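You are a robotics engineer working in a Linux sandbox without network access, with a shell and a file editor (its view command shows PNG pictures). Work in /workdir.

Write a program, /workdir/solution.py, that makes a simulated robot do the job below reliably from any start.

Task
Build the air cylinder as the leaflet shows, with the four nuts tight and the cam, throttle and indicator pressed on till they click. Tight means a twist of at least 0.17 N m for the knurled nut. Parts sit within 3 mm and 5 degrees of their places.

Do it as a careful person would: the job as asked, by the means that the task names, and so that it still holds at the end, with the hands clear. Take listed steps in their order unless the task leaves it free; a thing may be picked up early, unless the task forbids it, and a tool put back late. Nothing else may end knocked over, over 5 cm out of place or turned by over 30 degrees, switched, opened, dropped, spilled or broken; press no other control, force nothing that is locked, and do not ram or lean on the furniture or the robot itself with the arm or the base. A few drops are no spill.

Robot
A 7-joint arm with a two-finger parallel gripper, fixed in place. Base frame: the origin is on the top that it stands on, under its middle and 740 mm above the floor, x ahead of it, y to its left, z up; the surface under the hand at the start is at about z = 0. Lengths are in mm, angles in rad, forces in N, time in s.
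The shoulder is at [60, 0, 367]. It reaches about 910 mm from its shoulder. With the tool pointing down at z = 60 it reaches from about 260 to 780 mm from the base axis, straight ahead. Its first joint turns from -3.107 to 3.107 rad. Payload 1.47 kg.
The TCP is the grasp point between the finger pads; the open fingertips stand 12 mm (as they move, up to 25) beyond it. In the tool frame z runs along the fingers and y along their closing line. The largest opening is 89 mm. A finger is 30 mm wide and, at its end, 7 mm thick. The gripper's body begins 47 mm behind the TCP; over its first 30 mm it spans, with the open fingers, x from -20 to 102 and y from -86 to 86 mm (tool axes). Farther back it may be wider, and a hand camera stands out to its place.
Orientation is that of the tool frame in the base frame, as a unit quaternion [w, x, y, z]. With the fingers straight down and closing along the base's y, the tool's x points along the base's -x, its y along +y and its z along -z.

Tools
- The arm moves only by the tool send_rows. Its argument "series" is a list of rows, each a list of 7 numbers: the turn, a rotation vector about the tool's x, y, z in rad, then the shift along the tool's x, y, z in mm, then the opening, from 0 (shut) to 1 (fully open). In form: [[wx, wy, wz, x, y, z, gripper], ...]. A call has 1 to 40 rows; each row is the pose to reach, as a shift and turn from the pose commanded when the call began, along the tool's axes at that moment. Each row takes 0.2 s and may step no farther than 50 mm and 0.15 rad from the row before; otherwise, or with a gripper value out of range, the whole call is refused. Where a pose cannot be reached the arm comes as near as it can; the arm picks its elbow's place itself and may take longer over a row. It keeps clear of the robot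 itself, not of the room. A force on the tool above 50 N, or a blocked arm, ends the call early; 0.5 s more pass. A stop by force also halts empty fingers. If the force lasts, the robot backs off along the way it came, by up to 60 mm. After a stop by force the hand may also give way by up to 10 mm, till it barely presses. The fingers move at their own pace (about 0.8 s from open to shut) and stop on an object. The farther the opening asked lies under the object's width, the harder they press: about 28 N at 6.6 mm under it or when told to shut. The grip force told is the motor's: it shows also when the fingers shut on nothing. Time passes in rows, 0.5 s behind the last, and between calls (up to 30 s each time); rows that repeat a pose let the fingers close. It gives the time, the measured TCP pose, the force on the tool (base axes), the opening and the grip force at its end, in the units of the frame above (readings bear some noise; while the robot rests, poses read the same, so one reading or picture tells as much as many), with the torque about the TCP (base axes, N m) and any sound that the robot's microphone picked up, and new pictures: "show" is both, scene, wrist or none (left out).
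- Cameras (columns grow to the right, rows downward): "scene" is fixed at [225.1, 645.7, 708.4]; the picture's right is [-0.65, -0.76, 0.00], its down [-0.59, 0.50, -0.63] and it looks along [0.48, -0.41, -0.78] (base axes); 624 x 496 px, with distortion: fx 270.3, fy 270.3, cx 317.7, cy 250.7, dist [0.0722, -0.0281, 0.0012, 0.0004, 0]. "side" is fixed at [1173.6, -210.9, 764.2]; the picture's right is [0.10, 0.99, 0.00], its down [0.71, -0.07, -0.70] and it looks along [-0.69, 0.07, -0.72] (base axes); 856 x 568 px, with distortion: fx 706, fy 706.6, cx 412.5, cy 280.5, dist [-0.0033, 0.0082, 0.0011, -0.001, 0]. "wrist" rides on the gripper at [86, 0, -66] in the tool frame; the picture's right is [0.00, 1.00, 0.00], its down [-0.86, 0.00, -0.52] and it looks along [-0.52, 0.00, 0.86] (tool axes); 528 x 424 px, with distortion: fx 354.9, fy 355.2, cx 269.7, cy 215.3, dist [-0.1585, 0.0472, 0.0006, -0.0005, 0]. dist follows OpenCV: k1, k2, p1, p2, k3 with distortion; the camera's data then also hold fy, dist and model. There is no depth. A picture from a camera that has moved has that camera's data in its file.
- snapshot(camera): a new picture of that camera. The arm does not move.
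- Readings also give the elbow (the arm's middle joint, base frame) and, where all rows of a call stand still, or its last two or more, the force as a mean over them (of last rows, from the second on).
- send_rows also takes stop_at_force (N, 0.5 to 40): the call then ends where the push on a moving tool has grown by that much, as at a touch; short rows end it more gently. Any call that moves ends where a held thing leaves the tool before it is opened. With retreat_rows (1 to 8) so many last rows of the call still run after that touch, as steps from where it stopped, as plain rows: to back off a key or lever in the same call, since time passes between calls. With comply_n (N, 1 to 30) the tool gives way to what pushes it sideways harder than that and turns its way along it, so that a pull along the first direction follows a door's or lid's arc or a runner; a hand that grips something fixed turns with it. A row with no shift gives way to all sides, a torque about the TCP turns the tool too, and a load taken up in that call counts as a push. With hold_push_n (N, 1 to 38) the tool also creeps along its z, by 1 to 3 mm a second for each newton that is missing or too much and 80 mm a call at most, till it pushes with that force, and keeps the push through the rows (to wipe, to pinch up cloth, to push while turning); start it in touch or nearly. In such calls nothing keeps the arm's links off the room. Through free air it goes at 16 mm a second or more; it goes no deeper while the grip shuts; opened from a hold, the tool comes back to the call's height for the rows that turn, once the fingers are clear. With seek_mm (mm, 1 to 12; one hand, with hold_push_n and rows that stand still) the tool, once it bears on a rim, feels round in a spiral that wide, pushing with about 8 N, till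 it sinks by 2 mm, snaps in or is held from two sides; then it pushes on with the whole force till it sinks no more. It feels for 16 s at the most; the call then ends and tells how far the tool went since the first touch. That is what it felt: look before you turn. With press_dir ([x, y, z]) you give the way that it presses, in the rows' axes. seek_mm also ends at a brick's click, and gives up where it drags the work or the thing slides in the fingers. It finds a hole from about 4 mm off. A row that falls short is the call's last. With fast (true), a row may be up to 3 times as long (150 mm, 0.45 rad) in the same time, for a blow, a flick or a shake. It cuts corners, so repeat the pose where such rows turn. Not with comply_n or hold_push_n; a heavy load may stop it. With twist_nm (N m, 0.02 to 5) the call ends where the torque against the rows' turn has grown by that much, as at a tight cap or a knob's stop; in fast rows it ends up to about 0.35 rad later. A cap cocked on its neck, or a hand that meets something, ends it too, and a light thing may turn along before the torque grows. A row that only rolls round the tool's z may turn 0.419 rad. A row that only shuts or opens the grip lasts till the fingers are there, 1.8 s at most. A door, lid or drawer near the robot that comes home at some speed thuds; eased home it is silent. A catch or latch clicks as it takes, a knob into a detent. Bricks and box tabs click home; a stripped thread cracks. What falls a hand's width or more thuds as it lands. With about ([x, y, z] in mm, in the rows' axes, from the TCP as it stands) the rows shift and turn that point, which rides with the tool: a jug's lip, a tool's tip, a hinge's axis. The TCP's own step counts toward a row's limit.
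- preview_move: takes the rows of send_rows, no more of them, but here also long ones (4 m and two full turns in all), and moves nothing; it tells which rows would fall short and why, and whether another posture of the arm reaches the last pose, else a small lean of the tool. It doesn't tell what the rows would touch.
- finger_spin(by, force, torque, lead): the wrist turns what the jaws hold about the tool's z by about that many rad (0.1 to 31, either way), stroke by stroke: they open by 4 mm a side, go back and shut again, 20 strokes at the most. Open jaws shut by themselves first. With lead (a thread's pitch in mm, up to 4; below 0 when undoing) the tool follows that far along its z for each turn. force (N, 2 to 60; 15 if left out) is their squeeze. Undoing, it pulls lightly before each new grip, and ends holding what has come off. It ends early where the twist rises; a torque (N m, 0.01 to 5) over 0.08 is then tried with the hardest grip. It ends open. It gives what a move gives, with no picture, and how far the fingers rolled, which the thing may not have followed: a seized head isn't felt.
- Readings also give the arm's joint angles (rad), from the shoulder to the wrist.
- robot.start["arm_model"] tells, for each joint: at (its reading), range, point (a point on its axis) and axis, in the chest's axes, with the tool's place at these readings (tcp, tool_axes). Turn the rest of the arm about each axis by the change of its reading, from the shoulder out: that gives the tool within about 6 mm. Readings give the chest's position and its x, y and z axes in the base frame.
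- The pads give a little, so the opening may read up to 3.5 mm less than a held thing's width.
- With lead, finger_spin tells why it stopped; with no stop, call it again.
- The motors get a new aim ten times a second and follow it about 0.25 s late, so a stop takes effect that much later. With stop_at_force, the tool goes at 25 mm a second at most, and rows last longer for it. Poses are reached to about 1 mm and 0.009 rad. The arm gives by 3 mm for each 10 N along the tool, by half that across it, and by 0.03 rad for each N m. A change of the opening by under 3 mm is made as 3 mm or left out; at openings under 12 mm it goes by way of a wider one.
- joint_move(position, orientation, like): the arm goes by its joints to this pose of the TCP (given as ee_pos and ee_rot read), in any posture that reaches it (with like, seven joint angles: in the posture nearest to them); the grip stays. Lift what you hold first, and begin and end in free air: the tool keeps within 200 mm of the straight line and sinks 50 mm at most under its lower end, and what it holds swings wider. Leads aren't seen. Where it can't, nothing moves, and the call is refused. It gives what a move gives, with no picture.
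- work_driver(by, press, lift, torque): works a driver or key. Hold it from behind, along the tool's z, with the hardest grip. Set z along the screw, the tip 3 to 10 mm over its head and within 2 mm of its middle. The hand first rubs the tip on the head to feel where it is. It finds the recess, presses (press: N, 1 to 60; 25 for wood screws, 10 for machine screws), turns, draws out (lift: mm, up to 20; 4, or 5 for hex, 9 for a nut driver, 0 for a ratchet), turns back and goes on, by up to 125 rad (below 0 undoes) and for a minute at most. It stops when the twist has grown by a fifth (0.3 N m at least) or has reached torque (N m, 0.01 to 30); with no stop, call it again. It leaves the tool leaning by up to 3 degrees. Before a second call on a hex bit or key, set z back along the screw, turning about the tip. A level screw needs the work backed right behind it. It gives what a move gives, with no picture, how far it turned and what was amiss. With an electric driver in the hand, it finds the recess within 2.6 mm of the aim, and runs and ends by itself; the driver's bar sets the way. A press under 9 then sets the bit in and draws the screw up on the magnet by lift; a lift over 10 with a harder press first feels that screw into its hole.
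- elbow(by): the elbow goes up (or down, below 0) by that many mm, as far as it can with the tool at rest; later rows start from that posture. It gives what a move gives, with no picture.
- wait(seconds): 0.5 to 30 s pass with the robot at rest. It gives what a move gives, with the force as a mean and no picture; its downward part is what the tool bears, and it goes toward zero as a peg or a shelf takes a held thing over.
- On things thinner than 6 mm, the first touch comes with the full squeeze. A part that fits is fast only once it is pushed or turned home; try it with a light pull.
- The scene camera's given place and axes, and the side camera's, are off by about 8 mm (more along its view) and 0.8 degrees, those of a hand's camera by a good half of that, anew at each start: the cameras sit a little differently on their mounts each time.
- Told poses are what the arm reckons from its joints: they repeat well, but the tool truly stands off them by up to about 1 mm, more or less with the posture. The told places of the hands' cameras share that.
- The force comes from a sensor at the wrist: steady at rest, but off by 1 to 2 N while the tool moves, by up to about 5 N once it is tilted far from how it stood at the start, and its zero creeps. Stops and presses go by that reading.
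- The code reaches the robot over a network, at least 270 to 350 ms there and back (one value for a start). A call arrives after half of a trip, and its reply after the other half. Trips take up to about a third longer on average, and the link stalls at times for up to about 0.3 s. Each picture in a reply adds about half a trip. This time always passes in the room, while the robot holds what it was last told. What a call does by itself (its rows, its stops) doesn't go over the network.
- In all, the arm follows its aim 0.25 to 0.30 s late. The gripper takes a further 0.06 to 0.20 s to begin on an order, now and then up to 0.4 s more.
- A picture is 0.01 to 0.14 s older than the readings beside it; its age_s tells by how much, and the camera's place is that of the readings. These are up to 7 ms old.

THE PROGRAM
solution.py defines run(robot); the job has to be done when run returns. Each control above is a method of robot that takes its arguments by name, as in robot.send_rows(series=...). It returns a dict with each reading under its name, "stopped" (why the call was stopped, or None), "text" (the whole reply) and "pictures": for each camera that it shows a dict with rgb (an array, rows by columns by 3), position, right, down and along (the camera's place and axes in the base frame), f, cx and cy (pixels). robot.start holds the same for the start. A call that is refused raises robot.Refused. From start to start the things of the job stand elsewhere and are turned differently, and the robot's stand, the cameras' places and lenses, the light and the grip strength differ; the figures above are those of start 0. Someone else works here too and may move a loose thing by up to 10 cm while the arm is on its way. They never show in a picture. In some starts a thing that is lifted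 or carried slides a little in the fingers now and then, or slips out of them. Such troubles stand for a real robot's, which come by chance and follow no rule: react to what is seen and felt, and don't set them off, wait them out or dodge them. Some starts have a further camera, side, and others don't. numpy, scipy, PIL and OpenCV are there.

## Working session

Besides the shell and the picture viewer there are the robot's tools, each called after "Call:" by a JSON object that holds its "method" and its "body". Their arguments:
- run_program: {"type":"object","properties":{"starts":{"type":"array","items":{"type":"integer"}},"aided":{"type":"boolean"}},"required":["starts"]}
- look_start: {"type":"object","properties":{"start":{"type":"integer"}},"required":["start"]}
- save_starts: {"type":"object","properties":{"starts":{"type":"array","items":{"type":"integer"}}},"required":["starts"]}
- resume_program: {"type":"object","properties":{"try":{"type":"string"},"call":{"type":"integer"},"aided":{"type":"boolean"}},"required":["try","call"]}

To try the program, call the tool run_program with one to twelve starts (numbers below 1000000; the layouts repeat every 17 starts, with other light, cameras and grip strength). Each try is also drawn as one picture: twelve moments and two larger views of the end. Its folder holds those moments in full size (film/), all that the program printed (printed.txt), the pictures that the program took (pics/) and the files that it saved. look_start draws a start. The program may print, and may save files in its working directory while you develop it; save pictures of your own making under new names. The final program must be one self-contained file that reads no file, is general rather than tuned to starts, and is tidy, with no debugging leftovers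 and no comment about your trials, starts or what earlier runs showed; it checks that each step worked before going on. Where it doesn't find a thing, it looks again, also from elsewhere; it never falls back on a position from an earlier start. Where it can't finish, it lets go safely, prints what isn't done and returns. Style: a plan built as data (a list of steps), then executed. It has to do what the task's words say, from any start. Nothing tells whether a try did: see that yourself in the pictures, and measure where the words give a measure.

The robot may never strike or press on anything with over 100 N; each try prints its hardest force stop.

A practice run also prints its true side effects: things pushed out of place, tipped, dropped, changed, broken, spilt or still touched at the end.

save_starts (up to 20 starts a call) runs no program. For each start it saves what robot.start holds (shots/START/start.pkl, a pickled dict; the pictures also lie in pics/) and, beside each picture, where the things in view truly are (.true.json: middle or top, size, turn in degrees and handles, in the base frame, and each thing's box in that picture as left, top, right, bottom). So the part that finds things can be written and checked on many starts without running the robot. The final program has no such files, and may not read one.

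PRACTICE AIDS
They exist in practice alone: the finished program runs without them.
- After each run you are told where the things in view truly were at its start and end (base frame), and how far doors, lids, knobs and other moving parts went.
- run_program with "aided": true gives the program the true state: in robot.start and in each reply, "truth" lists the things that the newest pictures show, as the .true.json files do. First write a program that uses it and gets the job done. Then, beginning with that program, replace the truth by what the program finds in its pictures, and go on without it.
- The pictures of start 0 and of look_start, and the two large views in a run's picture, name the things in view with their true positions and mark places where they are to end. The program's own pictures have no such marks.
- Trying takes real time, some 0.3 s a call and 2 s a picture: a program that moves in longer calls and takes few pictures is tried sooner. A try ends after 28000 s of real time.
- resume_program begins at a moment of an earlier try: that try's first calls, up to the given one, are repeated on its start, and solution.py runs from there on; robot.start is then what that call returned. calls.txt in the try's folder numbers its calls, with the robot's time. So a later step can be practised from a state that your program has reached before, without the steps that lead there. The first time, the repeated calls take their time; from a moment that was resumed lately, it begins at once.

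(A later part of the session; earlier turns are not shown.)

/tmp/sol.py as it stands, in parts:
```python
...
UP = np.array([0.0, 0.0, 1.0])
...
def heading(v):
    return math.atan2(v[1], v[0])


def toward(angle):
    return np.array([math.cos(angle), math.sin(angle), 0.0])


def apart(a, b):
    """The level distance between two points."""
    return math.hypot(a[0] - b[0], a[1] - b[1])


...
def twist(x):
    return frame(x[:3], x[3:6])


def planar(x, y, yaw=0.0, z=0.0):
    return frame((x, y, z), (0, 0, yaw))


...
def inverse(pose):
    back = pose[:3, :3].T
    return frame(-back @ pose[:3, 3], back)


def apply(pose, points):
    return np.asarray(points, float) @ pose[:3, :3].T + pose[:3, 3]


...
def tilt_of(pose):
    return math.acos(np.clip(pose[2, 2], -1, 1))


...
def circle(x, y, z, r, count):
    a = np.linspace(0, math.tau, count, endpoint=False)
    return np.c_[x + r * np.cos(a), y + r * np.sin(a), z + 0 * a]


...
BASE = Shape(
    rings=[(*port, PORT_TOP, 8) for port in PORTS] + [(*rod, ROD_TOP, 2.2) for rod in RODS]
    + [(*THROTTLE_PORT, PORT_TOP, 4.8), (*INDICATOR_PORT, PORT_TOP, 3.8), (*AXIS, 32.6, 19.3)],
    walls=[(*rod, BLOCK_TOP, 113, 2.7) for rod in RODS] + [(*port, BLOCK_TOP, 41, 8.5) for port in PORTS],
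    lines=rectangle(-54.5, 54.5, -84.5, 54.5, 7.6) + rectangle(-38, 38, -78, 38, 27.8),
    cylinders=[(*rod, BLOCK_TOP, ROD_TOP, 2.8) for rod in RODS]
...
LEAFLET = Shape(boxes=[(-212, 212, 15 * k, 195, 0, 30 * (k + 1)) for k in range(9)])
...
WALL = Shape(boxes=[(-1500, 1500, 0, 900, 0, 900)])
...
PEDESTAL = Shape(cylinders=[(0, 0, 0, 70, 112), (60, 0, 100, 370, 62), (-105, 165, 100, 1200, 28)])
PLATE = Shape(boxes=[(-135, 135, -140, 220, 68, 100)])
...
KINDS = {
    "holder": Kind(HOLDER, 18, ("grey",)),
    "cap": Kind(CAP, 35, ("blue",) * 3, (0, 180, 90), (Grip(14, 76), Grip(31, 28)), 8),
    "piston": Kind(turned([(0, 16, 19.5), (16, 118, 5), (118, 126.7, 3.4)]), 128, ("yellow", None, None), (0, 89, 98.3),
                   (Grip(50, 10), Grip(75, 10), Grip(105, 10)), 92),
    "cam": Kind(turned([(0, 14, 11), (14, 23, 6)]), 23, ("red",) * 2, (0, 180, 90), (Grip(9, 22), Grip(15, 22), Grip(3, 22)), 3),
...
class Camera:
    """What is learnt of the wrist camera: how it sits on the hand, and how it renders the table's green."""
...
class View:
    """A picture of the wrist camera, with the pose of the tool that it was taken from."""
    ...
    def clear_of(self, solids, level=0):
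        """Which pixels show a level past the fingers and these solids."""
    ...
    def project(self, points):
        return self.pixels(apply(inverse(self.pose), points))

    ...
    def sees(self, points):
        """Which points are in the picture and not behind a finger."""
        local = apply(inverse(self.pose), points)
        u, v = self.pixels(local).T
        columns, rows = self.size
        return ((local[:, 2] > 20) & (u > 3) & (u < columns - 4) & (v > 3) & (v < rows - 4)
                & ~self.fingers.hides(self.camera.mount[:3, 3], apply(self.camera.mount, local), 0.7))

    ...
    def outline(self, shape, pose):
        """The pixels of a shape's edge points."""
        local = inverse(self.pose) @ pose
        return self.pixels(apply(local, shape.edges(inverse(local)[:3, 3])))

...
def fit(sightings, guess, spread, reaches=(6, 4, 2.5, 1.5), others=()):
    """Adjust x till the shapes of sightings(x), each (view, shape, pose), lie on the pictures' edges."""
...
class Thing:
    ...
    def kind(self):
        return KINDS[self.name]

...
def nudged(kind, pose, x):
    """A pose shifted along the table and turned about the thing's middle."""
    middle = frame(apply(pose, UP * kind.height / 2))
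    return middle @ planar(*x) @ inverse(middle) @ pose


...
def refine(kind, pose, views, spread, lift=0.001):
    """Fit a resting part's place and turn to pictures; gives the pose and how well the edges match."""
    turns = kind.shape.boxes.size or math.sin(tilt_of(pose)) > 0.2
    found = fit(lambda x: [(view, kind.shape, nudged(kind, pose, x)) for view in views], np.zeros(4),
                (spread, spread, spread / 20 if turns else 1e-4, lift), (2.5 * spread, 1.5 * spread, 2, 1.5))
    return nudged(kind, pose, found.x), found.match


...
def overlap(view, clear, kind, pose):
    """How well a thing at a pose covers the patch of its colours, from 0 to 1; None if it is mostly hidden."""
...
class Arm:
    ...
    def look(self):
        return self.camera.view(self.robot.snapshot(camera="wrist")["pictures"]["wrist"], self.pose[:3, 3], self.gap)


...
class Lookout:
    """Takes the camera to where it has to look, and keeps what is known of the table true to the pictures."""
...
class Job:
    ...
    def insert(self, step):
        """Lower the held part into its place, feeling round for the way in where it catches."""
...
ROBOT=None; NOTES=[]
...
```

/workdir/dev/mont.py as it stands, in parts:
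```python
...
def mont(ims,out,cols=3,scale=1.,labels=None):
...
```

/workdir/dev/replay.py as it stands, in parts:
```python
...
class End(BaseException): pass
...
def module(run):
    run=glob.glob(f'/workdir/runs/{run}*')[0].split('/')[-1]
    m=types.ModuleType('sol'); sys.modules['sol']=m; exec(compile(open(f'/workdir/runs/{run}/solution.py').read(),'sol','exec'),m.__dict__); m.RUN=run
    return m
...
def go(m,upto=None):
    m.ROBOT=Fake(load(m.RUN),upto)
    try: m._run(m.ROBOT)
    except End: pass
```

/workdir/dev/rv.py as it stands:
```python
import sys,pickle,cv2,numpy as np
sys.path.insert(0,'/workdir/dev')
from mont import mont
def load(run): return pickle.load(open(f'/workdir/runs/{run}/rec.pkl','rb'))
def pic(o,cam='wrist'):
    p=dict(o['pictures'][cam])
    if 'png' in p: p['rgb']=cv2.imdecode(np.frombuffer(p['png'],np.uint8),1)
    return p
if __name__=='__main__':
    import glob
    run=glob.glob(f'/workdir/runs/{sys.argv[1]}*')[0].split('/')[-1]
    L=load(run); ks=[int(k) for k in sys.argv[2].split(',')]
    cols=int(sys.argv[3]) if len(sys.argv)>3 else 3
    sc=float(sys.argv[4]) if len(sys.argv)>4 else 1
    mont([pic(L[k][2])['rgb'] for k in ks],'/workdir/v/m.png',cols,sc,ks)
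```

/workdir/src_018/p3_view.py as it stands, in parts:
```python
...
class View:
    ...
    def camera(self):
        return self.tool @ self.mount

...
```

View /workdir/v/m.png

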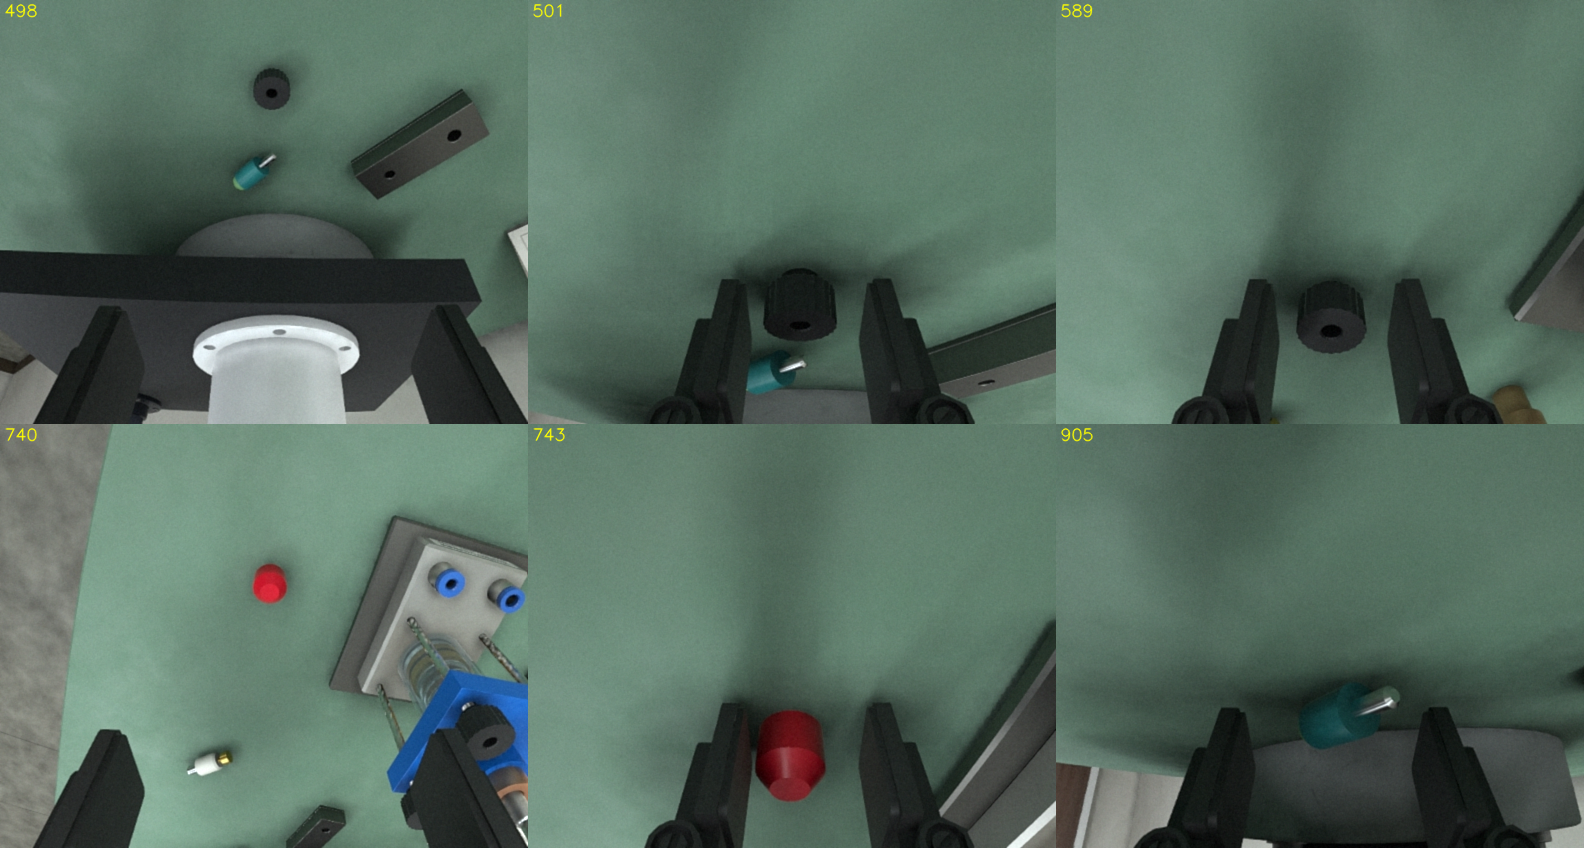

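```bash
cd /workdir && grep -E "calib|spot" runs/026_start243/notes.txt | cut -c1-200 | head -30; cat > dev/t51.py <<'E'
# overlay the model at given spot calls
import sys,pickle,math,cv2; sys.path.insert(0,'/workdir/dev')
from replay import *
run=sys.argv[1]; ks=[int(k) for k in sys.argv[2].split(',')]
m=module(run); ims=[]
def spot(self,part,spread,old=m.Lookout.spot):
    arm=self.arm; look=arm.look; keep=[]
    arm.look=lambda: keep.append(look()) or keep[0]
    before=part.pose; ok=old(self,part,spread); del arm.look
    v=keep[0]
    if m.ROBOT.n in ks:
        q,match=m.refine(part.kind,before,[v],spread); q2,match2=m.refine(part.kind,q,[v],spread,3.0)
        print(m.ROBOT.n,match,match2,q2[:3,3]-q[:3,3],m.inverse(m.TOLD_MOUNT)@arm.camera.mount if not ims else '')
        c=v.project([part.middle])[0].astype(int); im=cv2.resize(cv2.getRectSubPix(v.image.astype(np.uint8),(130,130),tuple(map(float,c))),None,fx=4,fy=4,interpolation=cv2.INTER_CUBIC)
        im=np.clip(im*1.6,0,255).astype(np.uint8)
        for p in v.outline(part.kind.shape,q): cv2.circle(im,tuple(((p-c+65)*4).astype(int)),1,(255,255,0),-1)
        ims.append(im)
        if m.ROBOT.n==ks[-1]: raise End()
    return ok
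m.Lookout.spot=spot
go(m); mont(ims,'/workdir/v/m.png',3,1,ks)
E
python dev/t51.py 026_start243 264,501,589,740,743,905 2>&1 | grep -v TROUBLE
```

```text
[28 t=53 rt=45 cpu=4] calib 5 Fit(x=array([-3.16, -3.48,  5.02,  0.  , -0.  ,  0.  ,  0.15,  6.3 , -0.01]), match=0.5136641123558554, count=4466)
[32 t=80 rt=89 cpu=17] spot barrel [-0.41 -1.42  0.  ] 0.5 0.8002858627858628
[35 t=88 rt=94 cpu=18] spot barrel [-0.76 -0.01  0.  ] 0.36 0.9524878413767303
[46 t=106 rt=109 cpu=18] spot barrel [ 0.28 -0.13 -0.  ] 0.44 0.8647798742138365
[49 t=113 rt=114 cpu=18] spot barrel [-1.07  0.14  0.  ] 0.42 0.9561116604548566
[64 t=140 rt=138 cpu=19] spot piston [-2.67  1.42  0.  ] 0.71 0.9334181509754029
[67 t=146 rt=142 cpu=19] spot piston [-0.28  0.48 -0.  ] 0.66 0.9442312611921208
[81 t=174 rt=168 cpu=19] spot sleeve [-1.42 -0.5   0.  ] 0.86 0.9139072847682119
[84 t=183 rt=174 cpu=20] spot sleeve [-0.8   1.38  0.  ] 0.86 0.8886118038237739
[101 t=214 rt=205 cpu=24] spot sleeve [ 0.55  0.43 -0.  ] 0.96 0.9009433962264151
[104 t=223 rt=211 cpu=24] spot sleeve [-0.68  1.61 -0.  ] 0.71 0.9313890054553084
[118 t=250 rt=237 cpu=25] spot spring [-0.08 -0.1  -0.  ] 0.45 0.7543352601156069
[121 t=258 rt=243 cpu=25] spot spring [ 0.45 -0.71  0.  ] 0.32 0.7290101177445122
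[140 t=294 rt=275 cpu=32] spot spring [-0.22  0.   -0.  ] 0.47 0.7119402985074627
[143 t=303 rt=281 cpu=32] spot spring [-0.31 -0.95  0.  ] 0.32 0.6797174227593837
[154 t=326 rt=298 cpu=33] spot spring [-1.95 -1.83  0.  ] 0.5 0.723630417007359
[157 t=336 rt=303 cpu=34] spot spring [1.34 0.68 0.  ] 0.31 0.49544349939246657
[170 t=364 rt=328 cpu=34] spot spring [ 1.17  2.62 -0.  ] 0.58 0.8469334719334719
[173 t=373 rt=332 cpu=34] spot spring [-0.49  0.68 -0.  ] 0.44 0.9243988457839051
[188 t=404 rt=357 cpu=35] spot cap [-0.96 -0.94  0.  ] 0.96 0.9492936074975521
[191 t=412 rt=360 cpu=35] spot cap [-1.55  0.58  0.  ] 0.45 0.752377723788538
[208 t=442 rt=386 cpu=40] spot cap [-0.12  1.13  0.  ] 0.48 0.960714556051775
[211 t=451 rt=391 cpu=40] spot cap [-1.26  0.38 -0.  ] 0.36 0.8229153269024652
[229 t=500 rt=440 cpu=41] spot nut [ 0.11  1.27 -0.  ] 0.86 0.8391544117647058
[232 t=509 rt=445 cpu=41] spot nut [-1.12  1.79 -0.  ] 0.7 0.873757225433526
[261 t=570 rt=501 cpu=54] spot nut [-0.68 -0.3   0.  ] 0.38 0.5515515515515516
[264 t=579 rt=506 cpu=54] spot nut [ 0.91  0.77 -0.  ] 0.24 None
[288 t=638 rt=564 cpu=72] spot nut [-0.56  0.19 -0.  ] 0.79 0.8309002433090025
[291 t=648 rt=568 cpu=72] spot nut [-0.94 -0.75  0.  ] 0.52 0.7937625754527163
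[304 t=681 rt=602 cpu=75] spot nut [-0.58 -0.54 -0.  ] 0.83 0.7826510721247564
264 0.23902664184570313 0.23320693969726564 [-0.72 -0.72 -0.96] [[ 1.   -0.   -0.   -3.16]
 [ 0.    1.   -0.   -3.48]
 [ 0.    0.    1.    5.02]
 [ 0.    0.    0.    1.  ]]
Gave up on 'screw on: nut': the nut cannot be taken up rightly.
501 0.11799313648637519 0.13168744006788874 [-1.08  0.04  0.14] 
589 0.21029929625682342 0.783945455179586 [0.63 1.62 0.62] 
740 0.3042577855727252 0.29848749497357535 [ 0.1  -0.1   0.23] 
743 0.11748743057250977 0.17220701773961386 [-1.08  0.96 -1.54] 
905 0.1826876350071119 0.2722762978595236 [2.46 0.26 0.97] 
```

View /workdir/v/m.png

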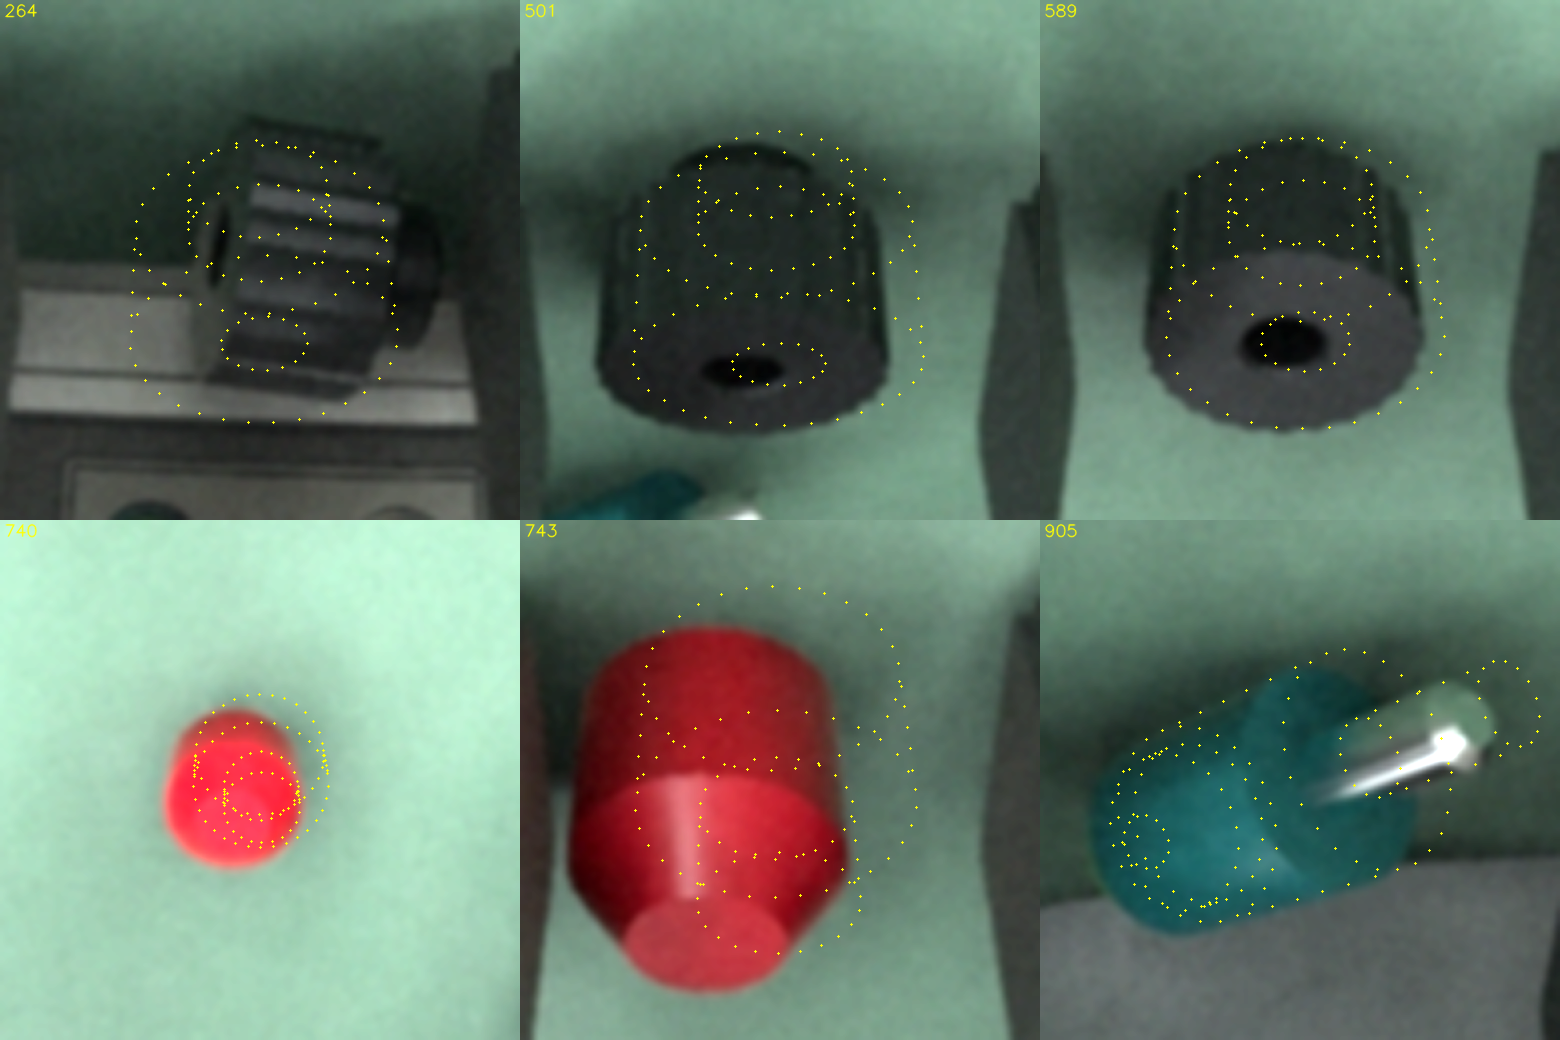

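```bash
cd /workdir && cat > dev/t52.py <<'E'
# cache the inputs of every spot of some runs
import sys,pickle,math,cv2; sys.path.insert(0,'/workdir/dev')
from replay import *
for run in sys.argv[1:]:
    m=module(run); out=[]
    def spot(self,part,spread,m=m,old=m.Lookout.spot,run=run):
        arm=self.arm; look=arm.look; keep=[]
        arm.look=lambda: keep.append(look()) or keep[0]
        before=part.pose; T=self.table
        scene=dict(fix=[p for _,p in T.fixtures],base=T.base,loose=[(t.name,t.pose) for t in T.loose if t is not part and not t.lost],built=[(s.name,s.seat) for s in T.built])
        ok=old(self,part,spread); del arm.look
        v=keep[0]; k=m.ROBOT.n
        tr=[t for t in (m.ROBOT.truth or []) if part.name in t['name']]
        t=min(tr,key=lambda t:m.apart(t['centre'],part.middle),default=None)
        out.append(dict(run=run,k=k,name=part.name,spread=spread,before=before,after=part.pose,ok=ok,truth=t,scene=scene,tool=v.tool,green=v.green,gap=arm.gap,mount=arm.camera.mount,pic=m.ROBOT.L[k][2]['pictures']['wrist']))
        return ok
    m.Lookout.spot=spot
    try: go(m)
    except Exception as e: print(run,'ERR',repr(e)[:80])
    pickle.dump(out,open(f'/workdir/cache/spots_{run}.pkl','wb'))
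E
(timeout 570 python dev/t52.py 026_start252 026_start248 026_start238 026_start239 026_start241 026_start246 025_start225 025_start226 >/tmp/a.log 2>&1 &  timeout 570 python dev/t52.py 026_start243 026_start245 026_start247 025_start223 025_start224 026_start249 025_start227 > /tmp/b.log 2>&1; wait); grep ERR /tmp/a.log /tmp/b.log; ls cache/spots*
```

```text
cache/spots_025_start223.pkl
cache/spots_025_start224.pkl
cache/spots_026_start238.pkl
cache/spots_026_start243.pkl
cache/spots_026_start245.pkl
cache/spots_026_start247.pkl
cache/spots_026_start248.pkl
cache/spots_026_start252.pkl
```

```bash
cd /workdir && cat > dev/t53.py <<'E'
import sys,glob,pickle; sys.path.insert(0,'/workdir/dev')
from data import *
def cases():
    for f in sorted(glob.glob('/workdir/cache/spots_*.pkl')):
        for c in pickle.load(open(f,'rb')):
            cam=Camera(); cam.mount=c['mount']; p=dict(c['pic']); p['rgb']=cv2.imdecode(np.frombuffer(p['png'],np.uint8),1)
            v=View(cam,p,c['tool'],c['gap'],c['green']); s=c['scene']
            solids=list(zip((PEDESTAL,LEAFLET,WALL),s['fix']))+[(KINDS[n].shape,p) for n,p in s['loose']]+[(BASE,s['base'])]+[(KINDS[n].shape,s['base']@q) for n,q in s['built']]+[(PLATE,np.eye(4))]
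            yield c,v,solids
def cover(v,solids,k,pose):
    return overlap(v,v.clear_of(solids,round(apply(pose,k.shape.corners)[:,2].min())),k,pose)
if __name__=='__main__':
    out=[]; t0=time.time()
    for c,v,solids in cases():
        k=KINDS[c['name']]; s=c['spread']; rs=[]
        for x,y in [(0,0)]+[1.3*s*toward(a)[:2] for a in np.arange(6)*math.tau/6]:
            q,m=refine(k,nudged(k,c['before'],(x,y,0)),[v],s); rs.append((q,m,cover(v,solids,k,q)))
        out.append(({a:b for a,b in c.items() if a not in('pic','scene')},rs))
    print(len(out),time.time()-t0); pickle.dump(out,open('/workdir/cache/multi.pkl','wb'))
E
python dev/t53.py; cat > dev/t54.py <<'E'
import sys,glob,pickle; sys.path.insert(0,'/workdir/dev')
from data import *
out=pickle.load(open('/workdir/cache/multi.pkl','rb'))
n=0
for c,rs in out:
    k=KINDS[c['name']]; mid=lambda p:apply(p,UP*k.height/2)
    b=max(rs,key=lambda r:r[1]+(r[2] or 0.6))
    d=apart(mid(b[0]),mid(rs[0][0]))
    if d>0.7:
        t=c['truth']; n+=1
        print(c['run'][-3:],c['k'],c['name'],c['spread'],round(math.degrees(tilt_of(c['before']))),t and t['tilt'],'match %.2f->%.2f'%(rs[0][1],b[1]),'share %.2f->%.2f'%(rs[0][2] or -1,b[2] or -1),'moved %.1f'%d,'err %.1f->%.1f'%(apart(t['centre'],mid(rs[0][0])),apart(t['centre'],mid(b[0]))) if t else '')
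print(n,len(out))
E
python dev/t54.py
```

```text
468 154.99040532112122
223 87 spring 2.0 0 0 match 0.45->0.54 share 0.89->0.91 moved 1.7 err 1.1->2.8
223 470 indicator 3.0 90 90 match 0.32->0.48 share 0.34->0.49 moved 2.1 err 5.6->4.1
224 414 cam 2.0 0 0 match 0.36->0.40 share 0.93->0.90 moved 1.4 err 1.1->2.3
238 262 nut 3.0 90 90 match 0.43->0.69 share 0.56->0.87 moved 5.7 err 6.1->1.5
238 265 nut 2.0 90 90 match 0.27->0.26 share 0.44->0.49 moved 1.9 err 6.0->4.8
238 288 nut 3.0 90 90 match 0.45->0.75 share 0.47->0.88 moved 7.3 err 7.3->1.3
238 777 bush 3.0 0 0 match 0.22->0.86 share 0.61->0.93 moved 5.7 err 7.0->1.5
238 780 bush 2.0 0 0 match 0.19->0.63 share 0.62->0.87 moved 5.8 err 7.0->1.4
243 35 barrel 2.0 0 0 match 0.36->0.41 share 0.95->0.96 moved 1.7 err 1.5->3.2
243 118 spring 3.0 0 0 match 0.45->0.57 share 0.75->0.86 moved 3.4 err 1.3->2.1
243 121 spring 2.0 0 0 match 0.32->0.39 share 0.73->0.85 moved 3.4 err 2.0->1.6
243 140 spring 3.0 90 90 match 0.47->0.55 share 0.71->0.73 moved 2.3 err 2.1->0.8
243 143 spring 2.0 90 90 match 0.32->0.51 share 0.68->0.71 moved 1.4 err 1.4->1.9
243 154 spring 3.0 90 90 match 0.50->0.56 share 0.72->0.76 moved 3.7 err 4.8->2.4
243 157 spring 2.0 90 90 match 0.31->0.44 share 0.50->0.56 moved 3.6 err 4.0->1.2
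243 173 spring 2.0 0 None match 0.44->0.49 share 0.92->0.94 moved 1.6 
243 261 nut 3.0 0 90 match 0.38->0.45 share 0.55->0.71 moved 4.7 err 7.5->6.1
243 264 nut 2.0 0 90 match 0.24->0.19 share -1.00->0.67 moved 1.2 err 6.7->5.7
243 501 nut 2.0 0 0 match 0.12->0.55 share 0.67->0.85 moved 3.2 err 2.0->3.8
243 513 nut 2.0 0 0 match 0.13->0.63 share 0.65->0.87 moved 4.1 err 1.5->3.3
243 525 nut 2.0 0 0 match 0.11->0.56 share 0.71->0.84 moved 3.3 err 0.5->3.4
243 537 nut 2.0 0 0 match 0.35->0.34 share 0.80->0.82 moved 0.9 err 4.8->5.4
243 589 nut 2.0 0 0 match 0.21->0.75 share 0.73->0.83 moved 1.7 err 1.8->2.7
243 729 cam 2.0 90 89 match 0.24->0.34 share 0.82->0.85 moved 1.7 err 3.4->3.1
243 740 cam 3.0 0 0 match 0.30->0.72 share 0.53->0.92 moved 5.5 err 5.4->0.9
243 743 cam 2.0 0 0 match 0.12->0.16 share 0.50->0.59 moved 1.7 err 4.5->3.3
243 791 throttle 2.0 90 90 match 0.35->0.64 share 0.61->0.69 moved 3.1 err 0.6->2.7
243 822 throttle 3.0 90 90 match 0.35->0.72 share 0.62->0.87 moved 1.4 err 0.4->1.3
243 857 indicator 3.0 90 90 match 0.26->0.41 share 0.52->0.79 moved 4.2 err 4.4->1.2
243 905 indicator 2.0 90 90 match 0.18->0.41 share 0.65->0.73 moved 4.6 err 1.5->5.3
245 170 spring 3.0 0 0 match 0.51->0.55 share 0.90->0.91 moved 1.2 err 1.9->1.6
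245 226 spring 3.0 0 0 match 0.47->0.50 share 0.88->0.89 moved 1.1 err 1.5->0.8
245 229 spring 2.0 0 0 match 0.45->0.48 share 0.91->0.90 moved 1.4 err 1.5->0.3
245 438 nut 3.0 0 0 match 0.57->0.72 share 0.84->0.86 moved 0.8 err 0.2->0.9
245 554 cam 2.0 0 0 match 0.36->0.38 share 0.92->0.90 moved 1.0 err 0.3->0.8
245 568 cam 2.0 0 0 match 0.43->0.45 share 0.93->0.91 moved 1.8 err 0.2->2.0
247 95 sleeve 2.0 0 0 match 0.00->0.00 share -1.00->-1.00 moved 3.0 err 86.0->83.1
247 164 spring 2.0 0 0 match 0.49->0.51 share 0.96->0.95 moved 1.9 err 1.7->3.3
248 144 spring 2.0 0 0 match 0.43->0.45 share 0.92->0.94 moved 2.2 err 1.6->3.7
248 255 nut 2.0 0 0 match 0.01->0.01 share -1.00->-1.00 moved 1.4 err 51.8->52.7
248 405 nut 2.0 0 180 match 0.26->0.27 share 0.76->0.83 moved 3.1 err 0.9->4.0
248 479 nut 3.0 90 90 match 0.36->0.46 share 0.33->0.60 moved 4.9 err 9.5->4.7
252 119 spring 3.0 0 0 match 0.39->0.56 share 0.68->0.79 moved 3.5 err 3.2->0.9
252 122 spring 2.0 0 0 match 0.33->0.37 share 0.81->0.84 moved 2.2 err 2.8->1.4
252 155 spring 3.0 0 0 match 0.53->0.55 share 0.84->0.84 moved 0.7 err 1.4->1.6
252 158 spring 2.0 0 0 match 0.47->0.51 share 0.89->0.90 moved 1.4 err 1.5->2.9
252 217 nut 2.0 0 180 match 0.25->0.22 share 0.64->0.75 moved 4.9 err 3.5->1.5
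47 468
```

```bash
cd /workdir && grep -h "calib" runs/02[3-6]*/notes.txt | sed 's/.*calib//' | cut -c1-150 | head -60; cat > dev/t55.py <<'E'
import sys,glob,pickle; sys.path.insert(0,'/workdir/dev')
from data import *
out=pickle.load(open('/workdir/cache/multi.pkl','rb'))
E={}
for c,rs in out:
    k=KINDS[c['name']]; b=max(rs,key=lambda r:r[1]+(r[2] or 0.6)); t=c['truth']
    if t and t['tilt']==0 and b[1]>0.55 and c['name'] in('nut','sleeve','bush','cam','piston'):
        e=(b[0][:3,3]-t['centre'])*(1,1,0); E.setdefault((c['run'],c['spread']),[]).append(e@c['tool'][:3,:3])
for k,v in E.items(): print(k,len(v),np.mean(v,0)[:2],np.std(v,0)[:2])
E
python dev/t55.py
```

```text
 5 Fit(x=array([-3.39, -0.85,  3.63, -0.01, -0.  , -0.  , -1.17, -0.8 , -0.  ]), match=0.599235505210847, count=4144)
 5 Fit(x=array([-0.08, -3.21,  6.04,  0.  , -0.  , -0.  ,  4.78, -3.29, -0.  ]), match=0.6677622016012618, count=4676)
 5 Fit(x=array([ 2.29,  2.68, -1.03, -0.  , -0.  , -0.  ,  0.52, -0.78,  0.  ]), match=0.7465711187417835, count=4564)
 5 Fit(x=array([ 1.21,  0.29, -7.04,  0.  , -0.  , -0.01,  2.71, -6.83,  0.  ]), match=0.6364879942776864, count=4560)
 5 Fit(x=array([-5.31,  2.6 , -4.96,  0.01,  0.01, -0.  , -2.86,  0.11,  0.01]), match=0.77692956171427, count=4534)
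 5 Fit(x=array([-4.5 , -2.45, -2.54, -0.  ,  0.01,  0.01, -4.51,  2.01,  0.  ]), match=0.6247678240190642, count=4734)
 5 Fit(x=array([-0.58,  2.73, -1.79, -0.01, -0.01, -0.  ,  6.23,  3.98, -0.  ]), match=0.6713821247059811, count=4464)
 5 Fit(x=array([-3.2 , -2.77,  9.12,  0.  ,  0.  ,  0.01,  0.58,  5.  , -0.01]), match=0.7098026509612109, count=4402)
 5 Fit(x=array([-5.87, -4.67, -2.94,  0.01,  0.  , -0.  , 13.82, -3.63,  0.  ]), match=0.7215906766866969, count=4202)
 5 Fit(x=array([ 0.3 ,  0.7 ,  0.84, -0.01,  0.  , -0.01, -1.61,  1.8 ,  0.01]), match=0.6536242164109282, count=4175)
 5 Fit(x=array([ -0.52,  -0.05, -10.92,   0.01,  -0.01,   0.  ,  15.73,  -3.03,  -0.01]), match=0.6223738178453947, count=4750)
 5 Fit(x=array([-0.02, -5.39, -2.58, -0.  ,  0.  , -0.  , -3.37,  5.75,  0.  ]), match=0.7035516711733297, count=4565)
 5 Fit(x=array([ 1.03,  0.14, -6.24,  0.  , -0.  , -0.  ,  2.17, -6.8 ,  0.  ]), match=0.6345413258146221, count=4565)
 5 Fit(x=array([-0.6 , -2.09, -2.38, -0.  , -0.  ,  0.  ,  0.63,  4.54, -0.  ]), match=0.710729269135282, count=5337)
 5 Fit(x=array([-7.21,  1.83,  1.67,  0.01,  0.01,  0.01, -2.8 ,  1.14,  0.  ]), match=0.7270376984264283, count=4516)
 5 Fit(x=array([-0.98, -2.94,  2.92, -0.  , -0.  ,  0.  , -0.93, -2.33,  0.  ]), match=0.6987175101180998, count=4710)
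 5 Fit(x=array([-0.46,  2.93,  0.51,  0.  ,  0.01,  0.  , -4.52,  4.7 ,  0.01]), match=0.7259746010000564, count=4431)
 5 Fit(x=array([-1.07,  2.55, -2.86,  0.  ,  0.  , -0.01,  4.34,  4.56,  0.  ]), match=0.6405891984595848, count=4528)
 5 Fit(x=array([-1.65,  4.17, -2.3 ,  0.  , -0.01,  0.  , -0.56,  3.26, -0.  ]), match=0.689013398481243, count=4465)
 5 Fit(x=array([ 4.63,  3.85, -7.88, -0.01, -0.01,  0.01, -1.71, -0.37, -0.01]), match=0.7224488375238926, count=4447)
 5 Fit(x=array([-2.76,  2.34,  6.83, -0.  , -0.  , -0.  ,  6.95,  4.68, -0.  ]), match=0.702476854049143, count=4609)
 5 Fit(x=array([-3.84, -1.08, -0.79, -0.  ,  0.  , -0.  ,  1.01, -0.49,  0.  ]), match=0.6328057820007098, count=4579)
 5 Fit(x=array([ 2.8 ,  1.42,  4.66,  0.  ,  0.01, -0.01,  1.14,  1.25,  0.02]), match=0.6439202296323691, count=4563)
 5 Fit(x=array([-0.23, -3.05, -2.92, -0.  ,  0.  ,  0.01,  5.85,  3.72, -0.  ]), match=0.6861055469619021, count=4495)
 4 Fit(x=array([  4.06,   4.23, -10.16,  -0.  ,   0.01,   0.  ,  -0.07,   9.16,   0.  ]), match=0.7028437626826298, count=4620)
 5 Fit(x=array([ 0.13,  1.72, -7.3 , -0.  , -0.01,  0.  ,  2.17, -4.95, -0.01]), match=0.5599906529017857, count=7000)
 4 Fit(x=array([-1.32,  1.41,  5.82, -0.  , -0.  , -0.  ,  8.22, -2.91,  0.  ]), match=0.7171766857172819, count=4470)
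 5 Fit(x=array([ 3.9 , -5.13,  1.03, -0.  ,  0.01,  0.01, -2.26,  9.7 ,  0.01]), match=0.6930632620538552, count=4721)
 5 Fit(x=array([-3.86, -0.39, -2.08,  0.  ,  0.  , -0.  , -2.63, -3.66,  0.01]), match=0.7282237659801136, count=4400)
 5 Fit(x=array([ 1.01,  3.43, -2.73, -0.  , -0.01, -0.  , -0.65,  1.92, -0.  ]), match=0.6421814369407314, count=4526)
 5 Fit(x=array([-3.31, -4.08,  7.45,  0.  , -0.  ,  0.  ,  1.49,  3.57, -0.  ]), match=0.7409245513246437, count=4421)
 5 Fit(x=array([-1.86, -2.18, -4.19, -0.01,  0.01,  0.  ,  6.04,  2.44, -0.  ]), match=0.6419838345957459, count=4431)
 5 Fit(x=array([-0.69, -0.6 , -0.71, -0.  , -0.  , -0.  ,  1.78, -0.37,  0.  ]), match=0.6758270886479592, count=4165)
 5 Fit(x=array([ 5.69, -0.28,  4.18,  0.  , -0.  ,  0.  ,  0.3 , -0.6 , -0.01]), match=0.6622020304274348, count=4179)
 5 Fit(x=array([-0.11, -1.77, -5.46, -0.  ,  0.01,  0.  ,  2.82, -7.01,  0.  ]), match=0.7257112711570854, count=4601)
 5 Fit(x=array([-3.16, -3.48,  5.02,  0.  , -0.  ,  0.  ,  0.15,  6.3 , -0.01]), match=0.5136641123558554, count=4466)
 5 Fit(x=array([-2.63, -1.65, -3.17, -0.  , -0.  ,  0.  , -2.23, -6.49, -0.01]), match=0.7074550704472865, count=4579)
 5 Fit(x=array([-0.82,  0.6 ,  1.87, -0.01, -0.01, -0.  , -1.2 ,  4.32, -0.  ]), match=0.6564504275216415, count=4563)
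 5 Fit(x=array([-0.42, -0.04, -4.1 , -0.  ,  0.  ,  0.01, -5.36, -0.05,  0.  ]), match=0.5900585163342283, count=7821)
 5 Fit(x=array([ 2.18, -0.91,  4.98,  0.  ,  0.01,  0.  , -3.91, -2.99,  0.  ]), match=0.6356456078753242, count=4626)
 5 Fit(x=array([-0.75, -0.2 ,  8.02,  0.  , -0.  , -0.01, -4.64, -2.91,  0.  ]), match=0.7040712844633046, count=4459)
 5 Fit(x=array([  1.51,  -0.84,  -4.7 ,   0.01,   0.01,  -0.01, -14.27,   4.26,   0.01]), match=0.6940981038860675, count=4529)
 5 Fit(x=array([ 0.7 ,  0.11, -5.74, -0.01, -0.  , -0.  ,  1.62,  4.49, -0.  ]), match=0.6139265867736897, count=4522)
 5 Fit(x=array([ 1.56, -1.99, -5.03,  0.  ,  0.  ,  0.01,  6.04, -1.31, -0.01]), match=0.6687814906819204, count=4447)
('025_start223', 3.0) 9 [-0.39 -0.29] [0.42 0.23]
('025_start223', 2.0) 9 [-0.55 -0.39] [0.39 0.29]
('025_start224', 3.0) 9 [-0.84 -0.29] [0.28 0.43]
('025_start224', 2.0) 7 [-0.45 -0.22] [0.29 0.19]
('026_start238', 3.0) 15 [-1.37 -0.55] [0.4  0.63]
('026_start238', 2.0) 14 [-1.24 -0.2 ] [0.3  0.39]
('026_start243', 3.0) 19 [-0.88 -0.16] [0.66 0.72]
('026_start243', 2.0) 15 [-2.56 -1.26] [0.65 0.54]
('026_start245', 3.0) 15 [-0.42 -0.24] [0.26 0.28]
('026_start245', 2.0) 9 [-0.22 -0.34] [0.27 0.38]
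('026_start247', 3.0) 18 [-0.51  0.16] [0.41 0.34]
('026_start247', 2.0) 15 [-0.62 -0.04] [0.42 0.41]
('026_start248', 3.0) 10 [-0.71  0.05] [0.3  0.33]
('026_start248', 2.0) 9 [-0.58  0.1 ] [0.32 0.34]
('026_start252', 3.0) 9 [-0.59 -0.65] [0.48 0.28]
('026_start252', 2.0) 8 [-1.24 -0.84] [0.66 0.27]
```

```bash
cd /workdir && cat > dev/t56.py <<'E'
import sys,pickle,math,cv2; sys.path.insert(0,'/workdir/dev')
from replay import *
np.set_printoptions(precision=3,suppress=True)
for run in sys.argv[1:]:
    m=module(run); np.set_printoptions(precision=3,suppress=True)
    def calibrate(self,far,close,old=m.Lookout.calibrate):
        base=self.table.base; cam=self.arm.camera
        old(self,far,close)
        def show():
            return [round(m.fit(lambda x:[(v,m.BASE,self.table.base)],[0],[1e-6],(1.5,)).match,2) for v in close], [round(m.fit(lambda x:[(v,m.BASE,self.table.base)],[0],[1e-6],(1.5,)).match,2) for v in far if v.sees(np.array([self.table.base[:3,3]]))[0]]
        print(run,show()); 
        tb=[t for t in m.ROBOT.start['truth'] if t['name'].endswith('base')][0]; print('truth',tb['centre'],tb['yaw'],'mine',m.apply(self.table.base,(0,-15,0)),math.degrees(m.heading(self.table.base[:3,0])))
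        print('offsets',np.array(cam.offsets)[[0,3,7,8,9,10,11]])
        spread=np.array([5,5,8,.002,.002,.002,20,20,.1])
        for it in range(4):
            mount,b=cam.mount,self.table.base
            def adopt(x):
                cam.mount,self.table.base=mount@m.twist(x[:6]),b@m.planar(*x[6:]); return [(v,m.BASE,self.table.base) for v in far+close]
            f=m.fit(adopt,np.zeros(9),spread*(1,1,1,3,3,3,1,1,1),(8,5,3,2,1.5)); adopt(f.x); print(f,show())
        if run==sys.argv[1]:
            ims=[]
            for v in close:
                im=v.image.astype(np.uint8).copy()
                for p in v.outline(m.BASE,self.table.base): cv2.circle(im,tuple(np.rint(p).astype(int)),0,(255,0,0),-1)
                ims.append(im)
            mont(ims,'/workdir/v/m.png',3,1.0,list(range(5)))
        raise End()
    m.Lookout.calibrate=calibrate
    go(m)
E
python dev/t56.py 026_start243 026_start245 026_start238
```

```text
026_start243 ([0.59, 0.72, 0.39, 0.79, 0.26], [0.47, 0.29, 0.61, 0.56])
truth [428.0, -255.0, 63.0] 59.0 mine [ 426.704 -254.852    0.   ] 59.20244598107261
offsets [[-0.453  1.372 -0.903]
 [-0.962  1.421 -0.634]
 [-0.628  0.876 -1.067]
 [-1.37   1.485 -0.741]
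 [-1.053  1.897 -1.167]
 [-0.649  2.175 -0.804]
 [-0.162  1.549 -0.301]]
Fit(x=array([ 0.902,  0.072,  0.234,  0.   , -0.004,  0.007,  0.111, -0.062, -0.008]), match=0.5066143842580925, count=4464) ([0.6, 0.7, 0.39, 0.75, 0.24], [0.28, 0.41, 0.72, 0.45])
Fit(x=array([ 0.542, -2.132,  0.11 , -0.009, -0.002,  0.002, -0.006, -0.013, -0.003]), match=0.5383296929583615, count=4437) ([0.6, 0.68, 0.32, 0.78, 0.23], [0.52, 0.56, 0.61, 0.56])
Fit(x=array([ 0.01 ,  0.001, -0.008, -0.   , -0.   , -0.   , -0.016, -0.006,  0.   ]), match=0.5381551968616213, count=4438) ([0.6, 0.68, 0.33, 0.79, 0.22], [0.52, 0.55, 0.61, 0.56])
Fit(x=array([ 0.008,  0.011,  0.011,  0.   , -0.   ,  0.   , -0.002, -0.002, -0.   ]), match=0.5389009865085624, count=4438) ([0.6, 0.68, 0.32, 0.79, 0.23], [0.53, 0.55, 0.61, 0.56])
026_start245 ([0.61, 0.7, 0.49, 0.72, 0.67], [0.67, 0.71, 0.73, 0.66])
truth [367.0, -292.0, 63.0] 135.0 mine [ 366.74 -291.86    0.  ] 134.4789561788037
offsets [[-0.883  0.776 -0.685]
 [-2.099  0.181 -0.502]
 [-1.445 -0.596 -0.565]
 [-2.041  0.553 -0.802]
 [-1.722  0.828 -1.001]
 [-1.71   1.063 -0.961]
 [-0.531  0.356 -0.173]]
Fit(x=array([ 0.002, -0.05 , -0.034, -0.   ,  0.   ,  0.   , -0.008, -0.   ,  0.   ]), match=0.6575430945923735, count=4563) ([0.61, 0.7, 0.49, 0.72, 0.66], [0.67, 0.71, 0.72, 0.66])
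Fit(x=array([ 0.014, -0.008, -0.011, -0.   , -0.   , -0.   , -0.004,  0.001,  0.   ]), match=0.6558287062719154, count=4563) ([0.6, 0.7, 0.49, 0.72, 0.66], [0.66, 0.71, 0.72, 0.65])
Fit(x=array([ 0.003, -0.005, -0.012, -0.   , -0.   ,  0.   ,  0.   ,  0.003, -0.   ]), match=0.6564745045063555, count=4563) ([0.61, 0.7, 0.48, 0.72, 0.66], [0.66, 0.71, 0.72, 0.65])
Fit(x=array([-0.012,  0.023,  0.046,  0.   ,  0.   ,  0.   ,  0.003,  0.002,  0.   ]), match=0.6562832262389053, count=4563) ([0.61, 0.7, 0.49, 0.72, 0.66], [0.67, 0.7, 0.73, 0.65])
026_start238 ([0.61, 0.61, 0.63, 0.78, 0.6], [0.73, 0.77, 0.73])
truth [489.0, -360.0, 63.0] 133.0 mine [ 488.136 -359.287    0.   ] 133.04939225656787
offsets [[ 1.912  0.033 -0.779]
 [ 0.9   -0.136 -0.863]
 [ 1.654 -0.787 -0.451]
 [ 1.288  0.339 -1.324]
 [ 1.527 -0.168 -1.246]
 [ 1.589  0.957 -1.292]
 [ 2.26   0.075 -0.36 ]]
Fit(x=array([-0.007, -0.029,  0.007, -0.   ,  0.   , -0.   , -0.009, -0.002,  0.   ]), match=0.6799384988370348, count=4165) ([0.61, 0.61, 0.63, 0.77, 0.61], [0.73, 0.77, 0.73])
Fit(x=array([ 0.013,  0.002, -0.011, -0.   , -0.   ,  0.   ,  0.002,  0.013,  0.   ]), match=0.6766876894962777, count=4164) ([0.61, 0.62, 0.64, 0.77, 0.59], [0.73, 0.77, 0.73])
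Fit(x=array([-0.007,  0.   ,  0.004,  0.   ,  0.   , -0.   , -0.003, -0.016, -0.   ]), match=0.6805747298919568, count=4165) ([0.62, 0.6, 0.63, 0.77, 0.61], [0.73, 0.77, 0.73])
Fit(x=array([ 0.006, -0.   , -0.002, -0.   , -0.   ,  0.   ,  0.004,  0.008,  0.   ]), match=0.6777100488632953, count=4165) ([0.61, 0.61, 0.63, 0.77, 0.6], [0.73, 0.77, 0.74])
```

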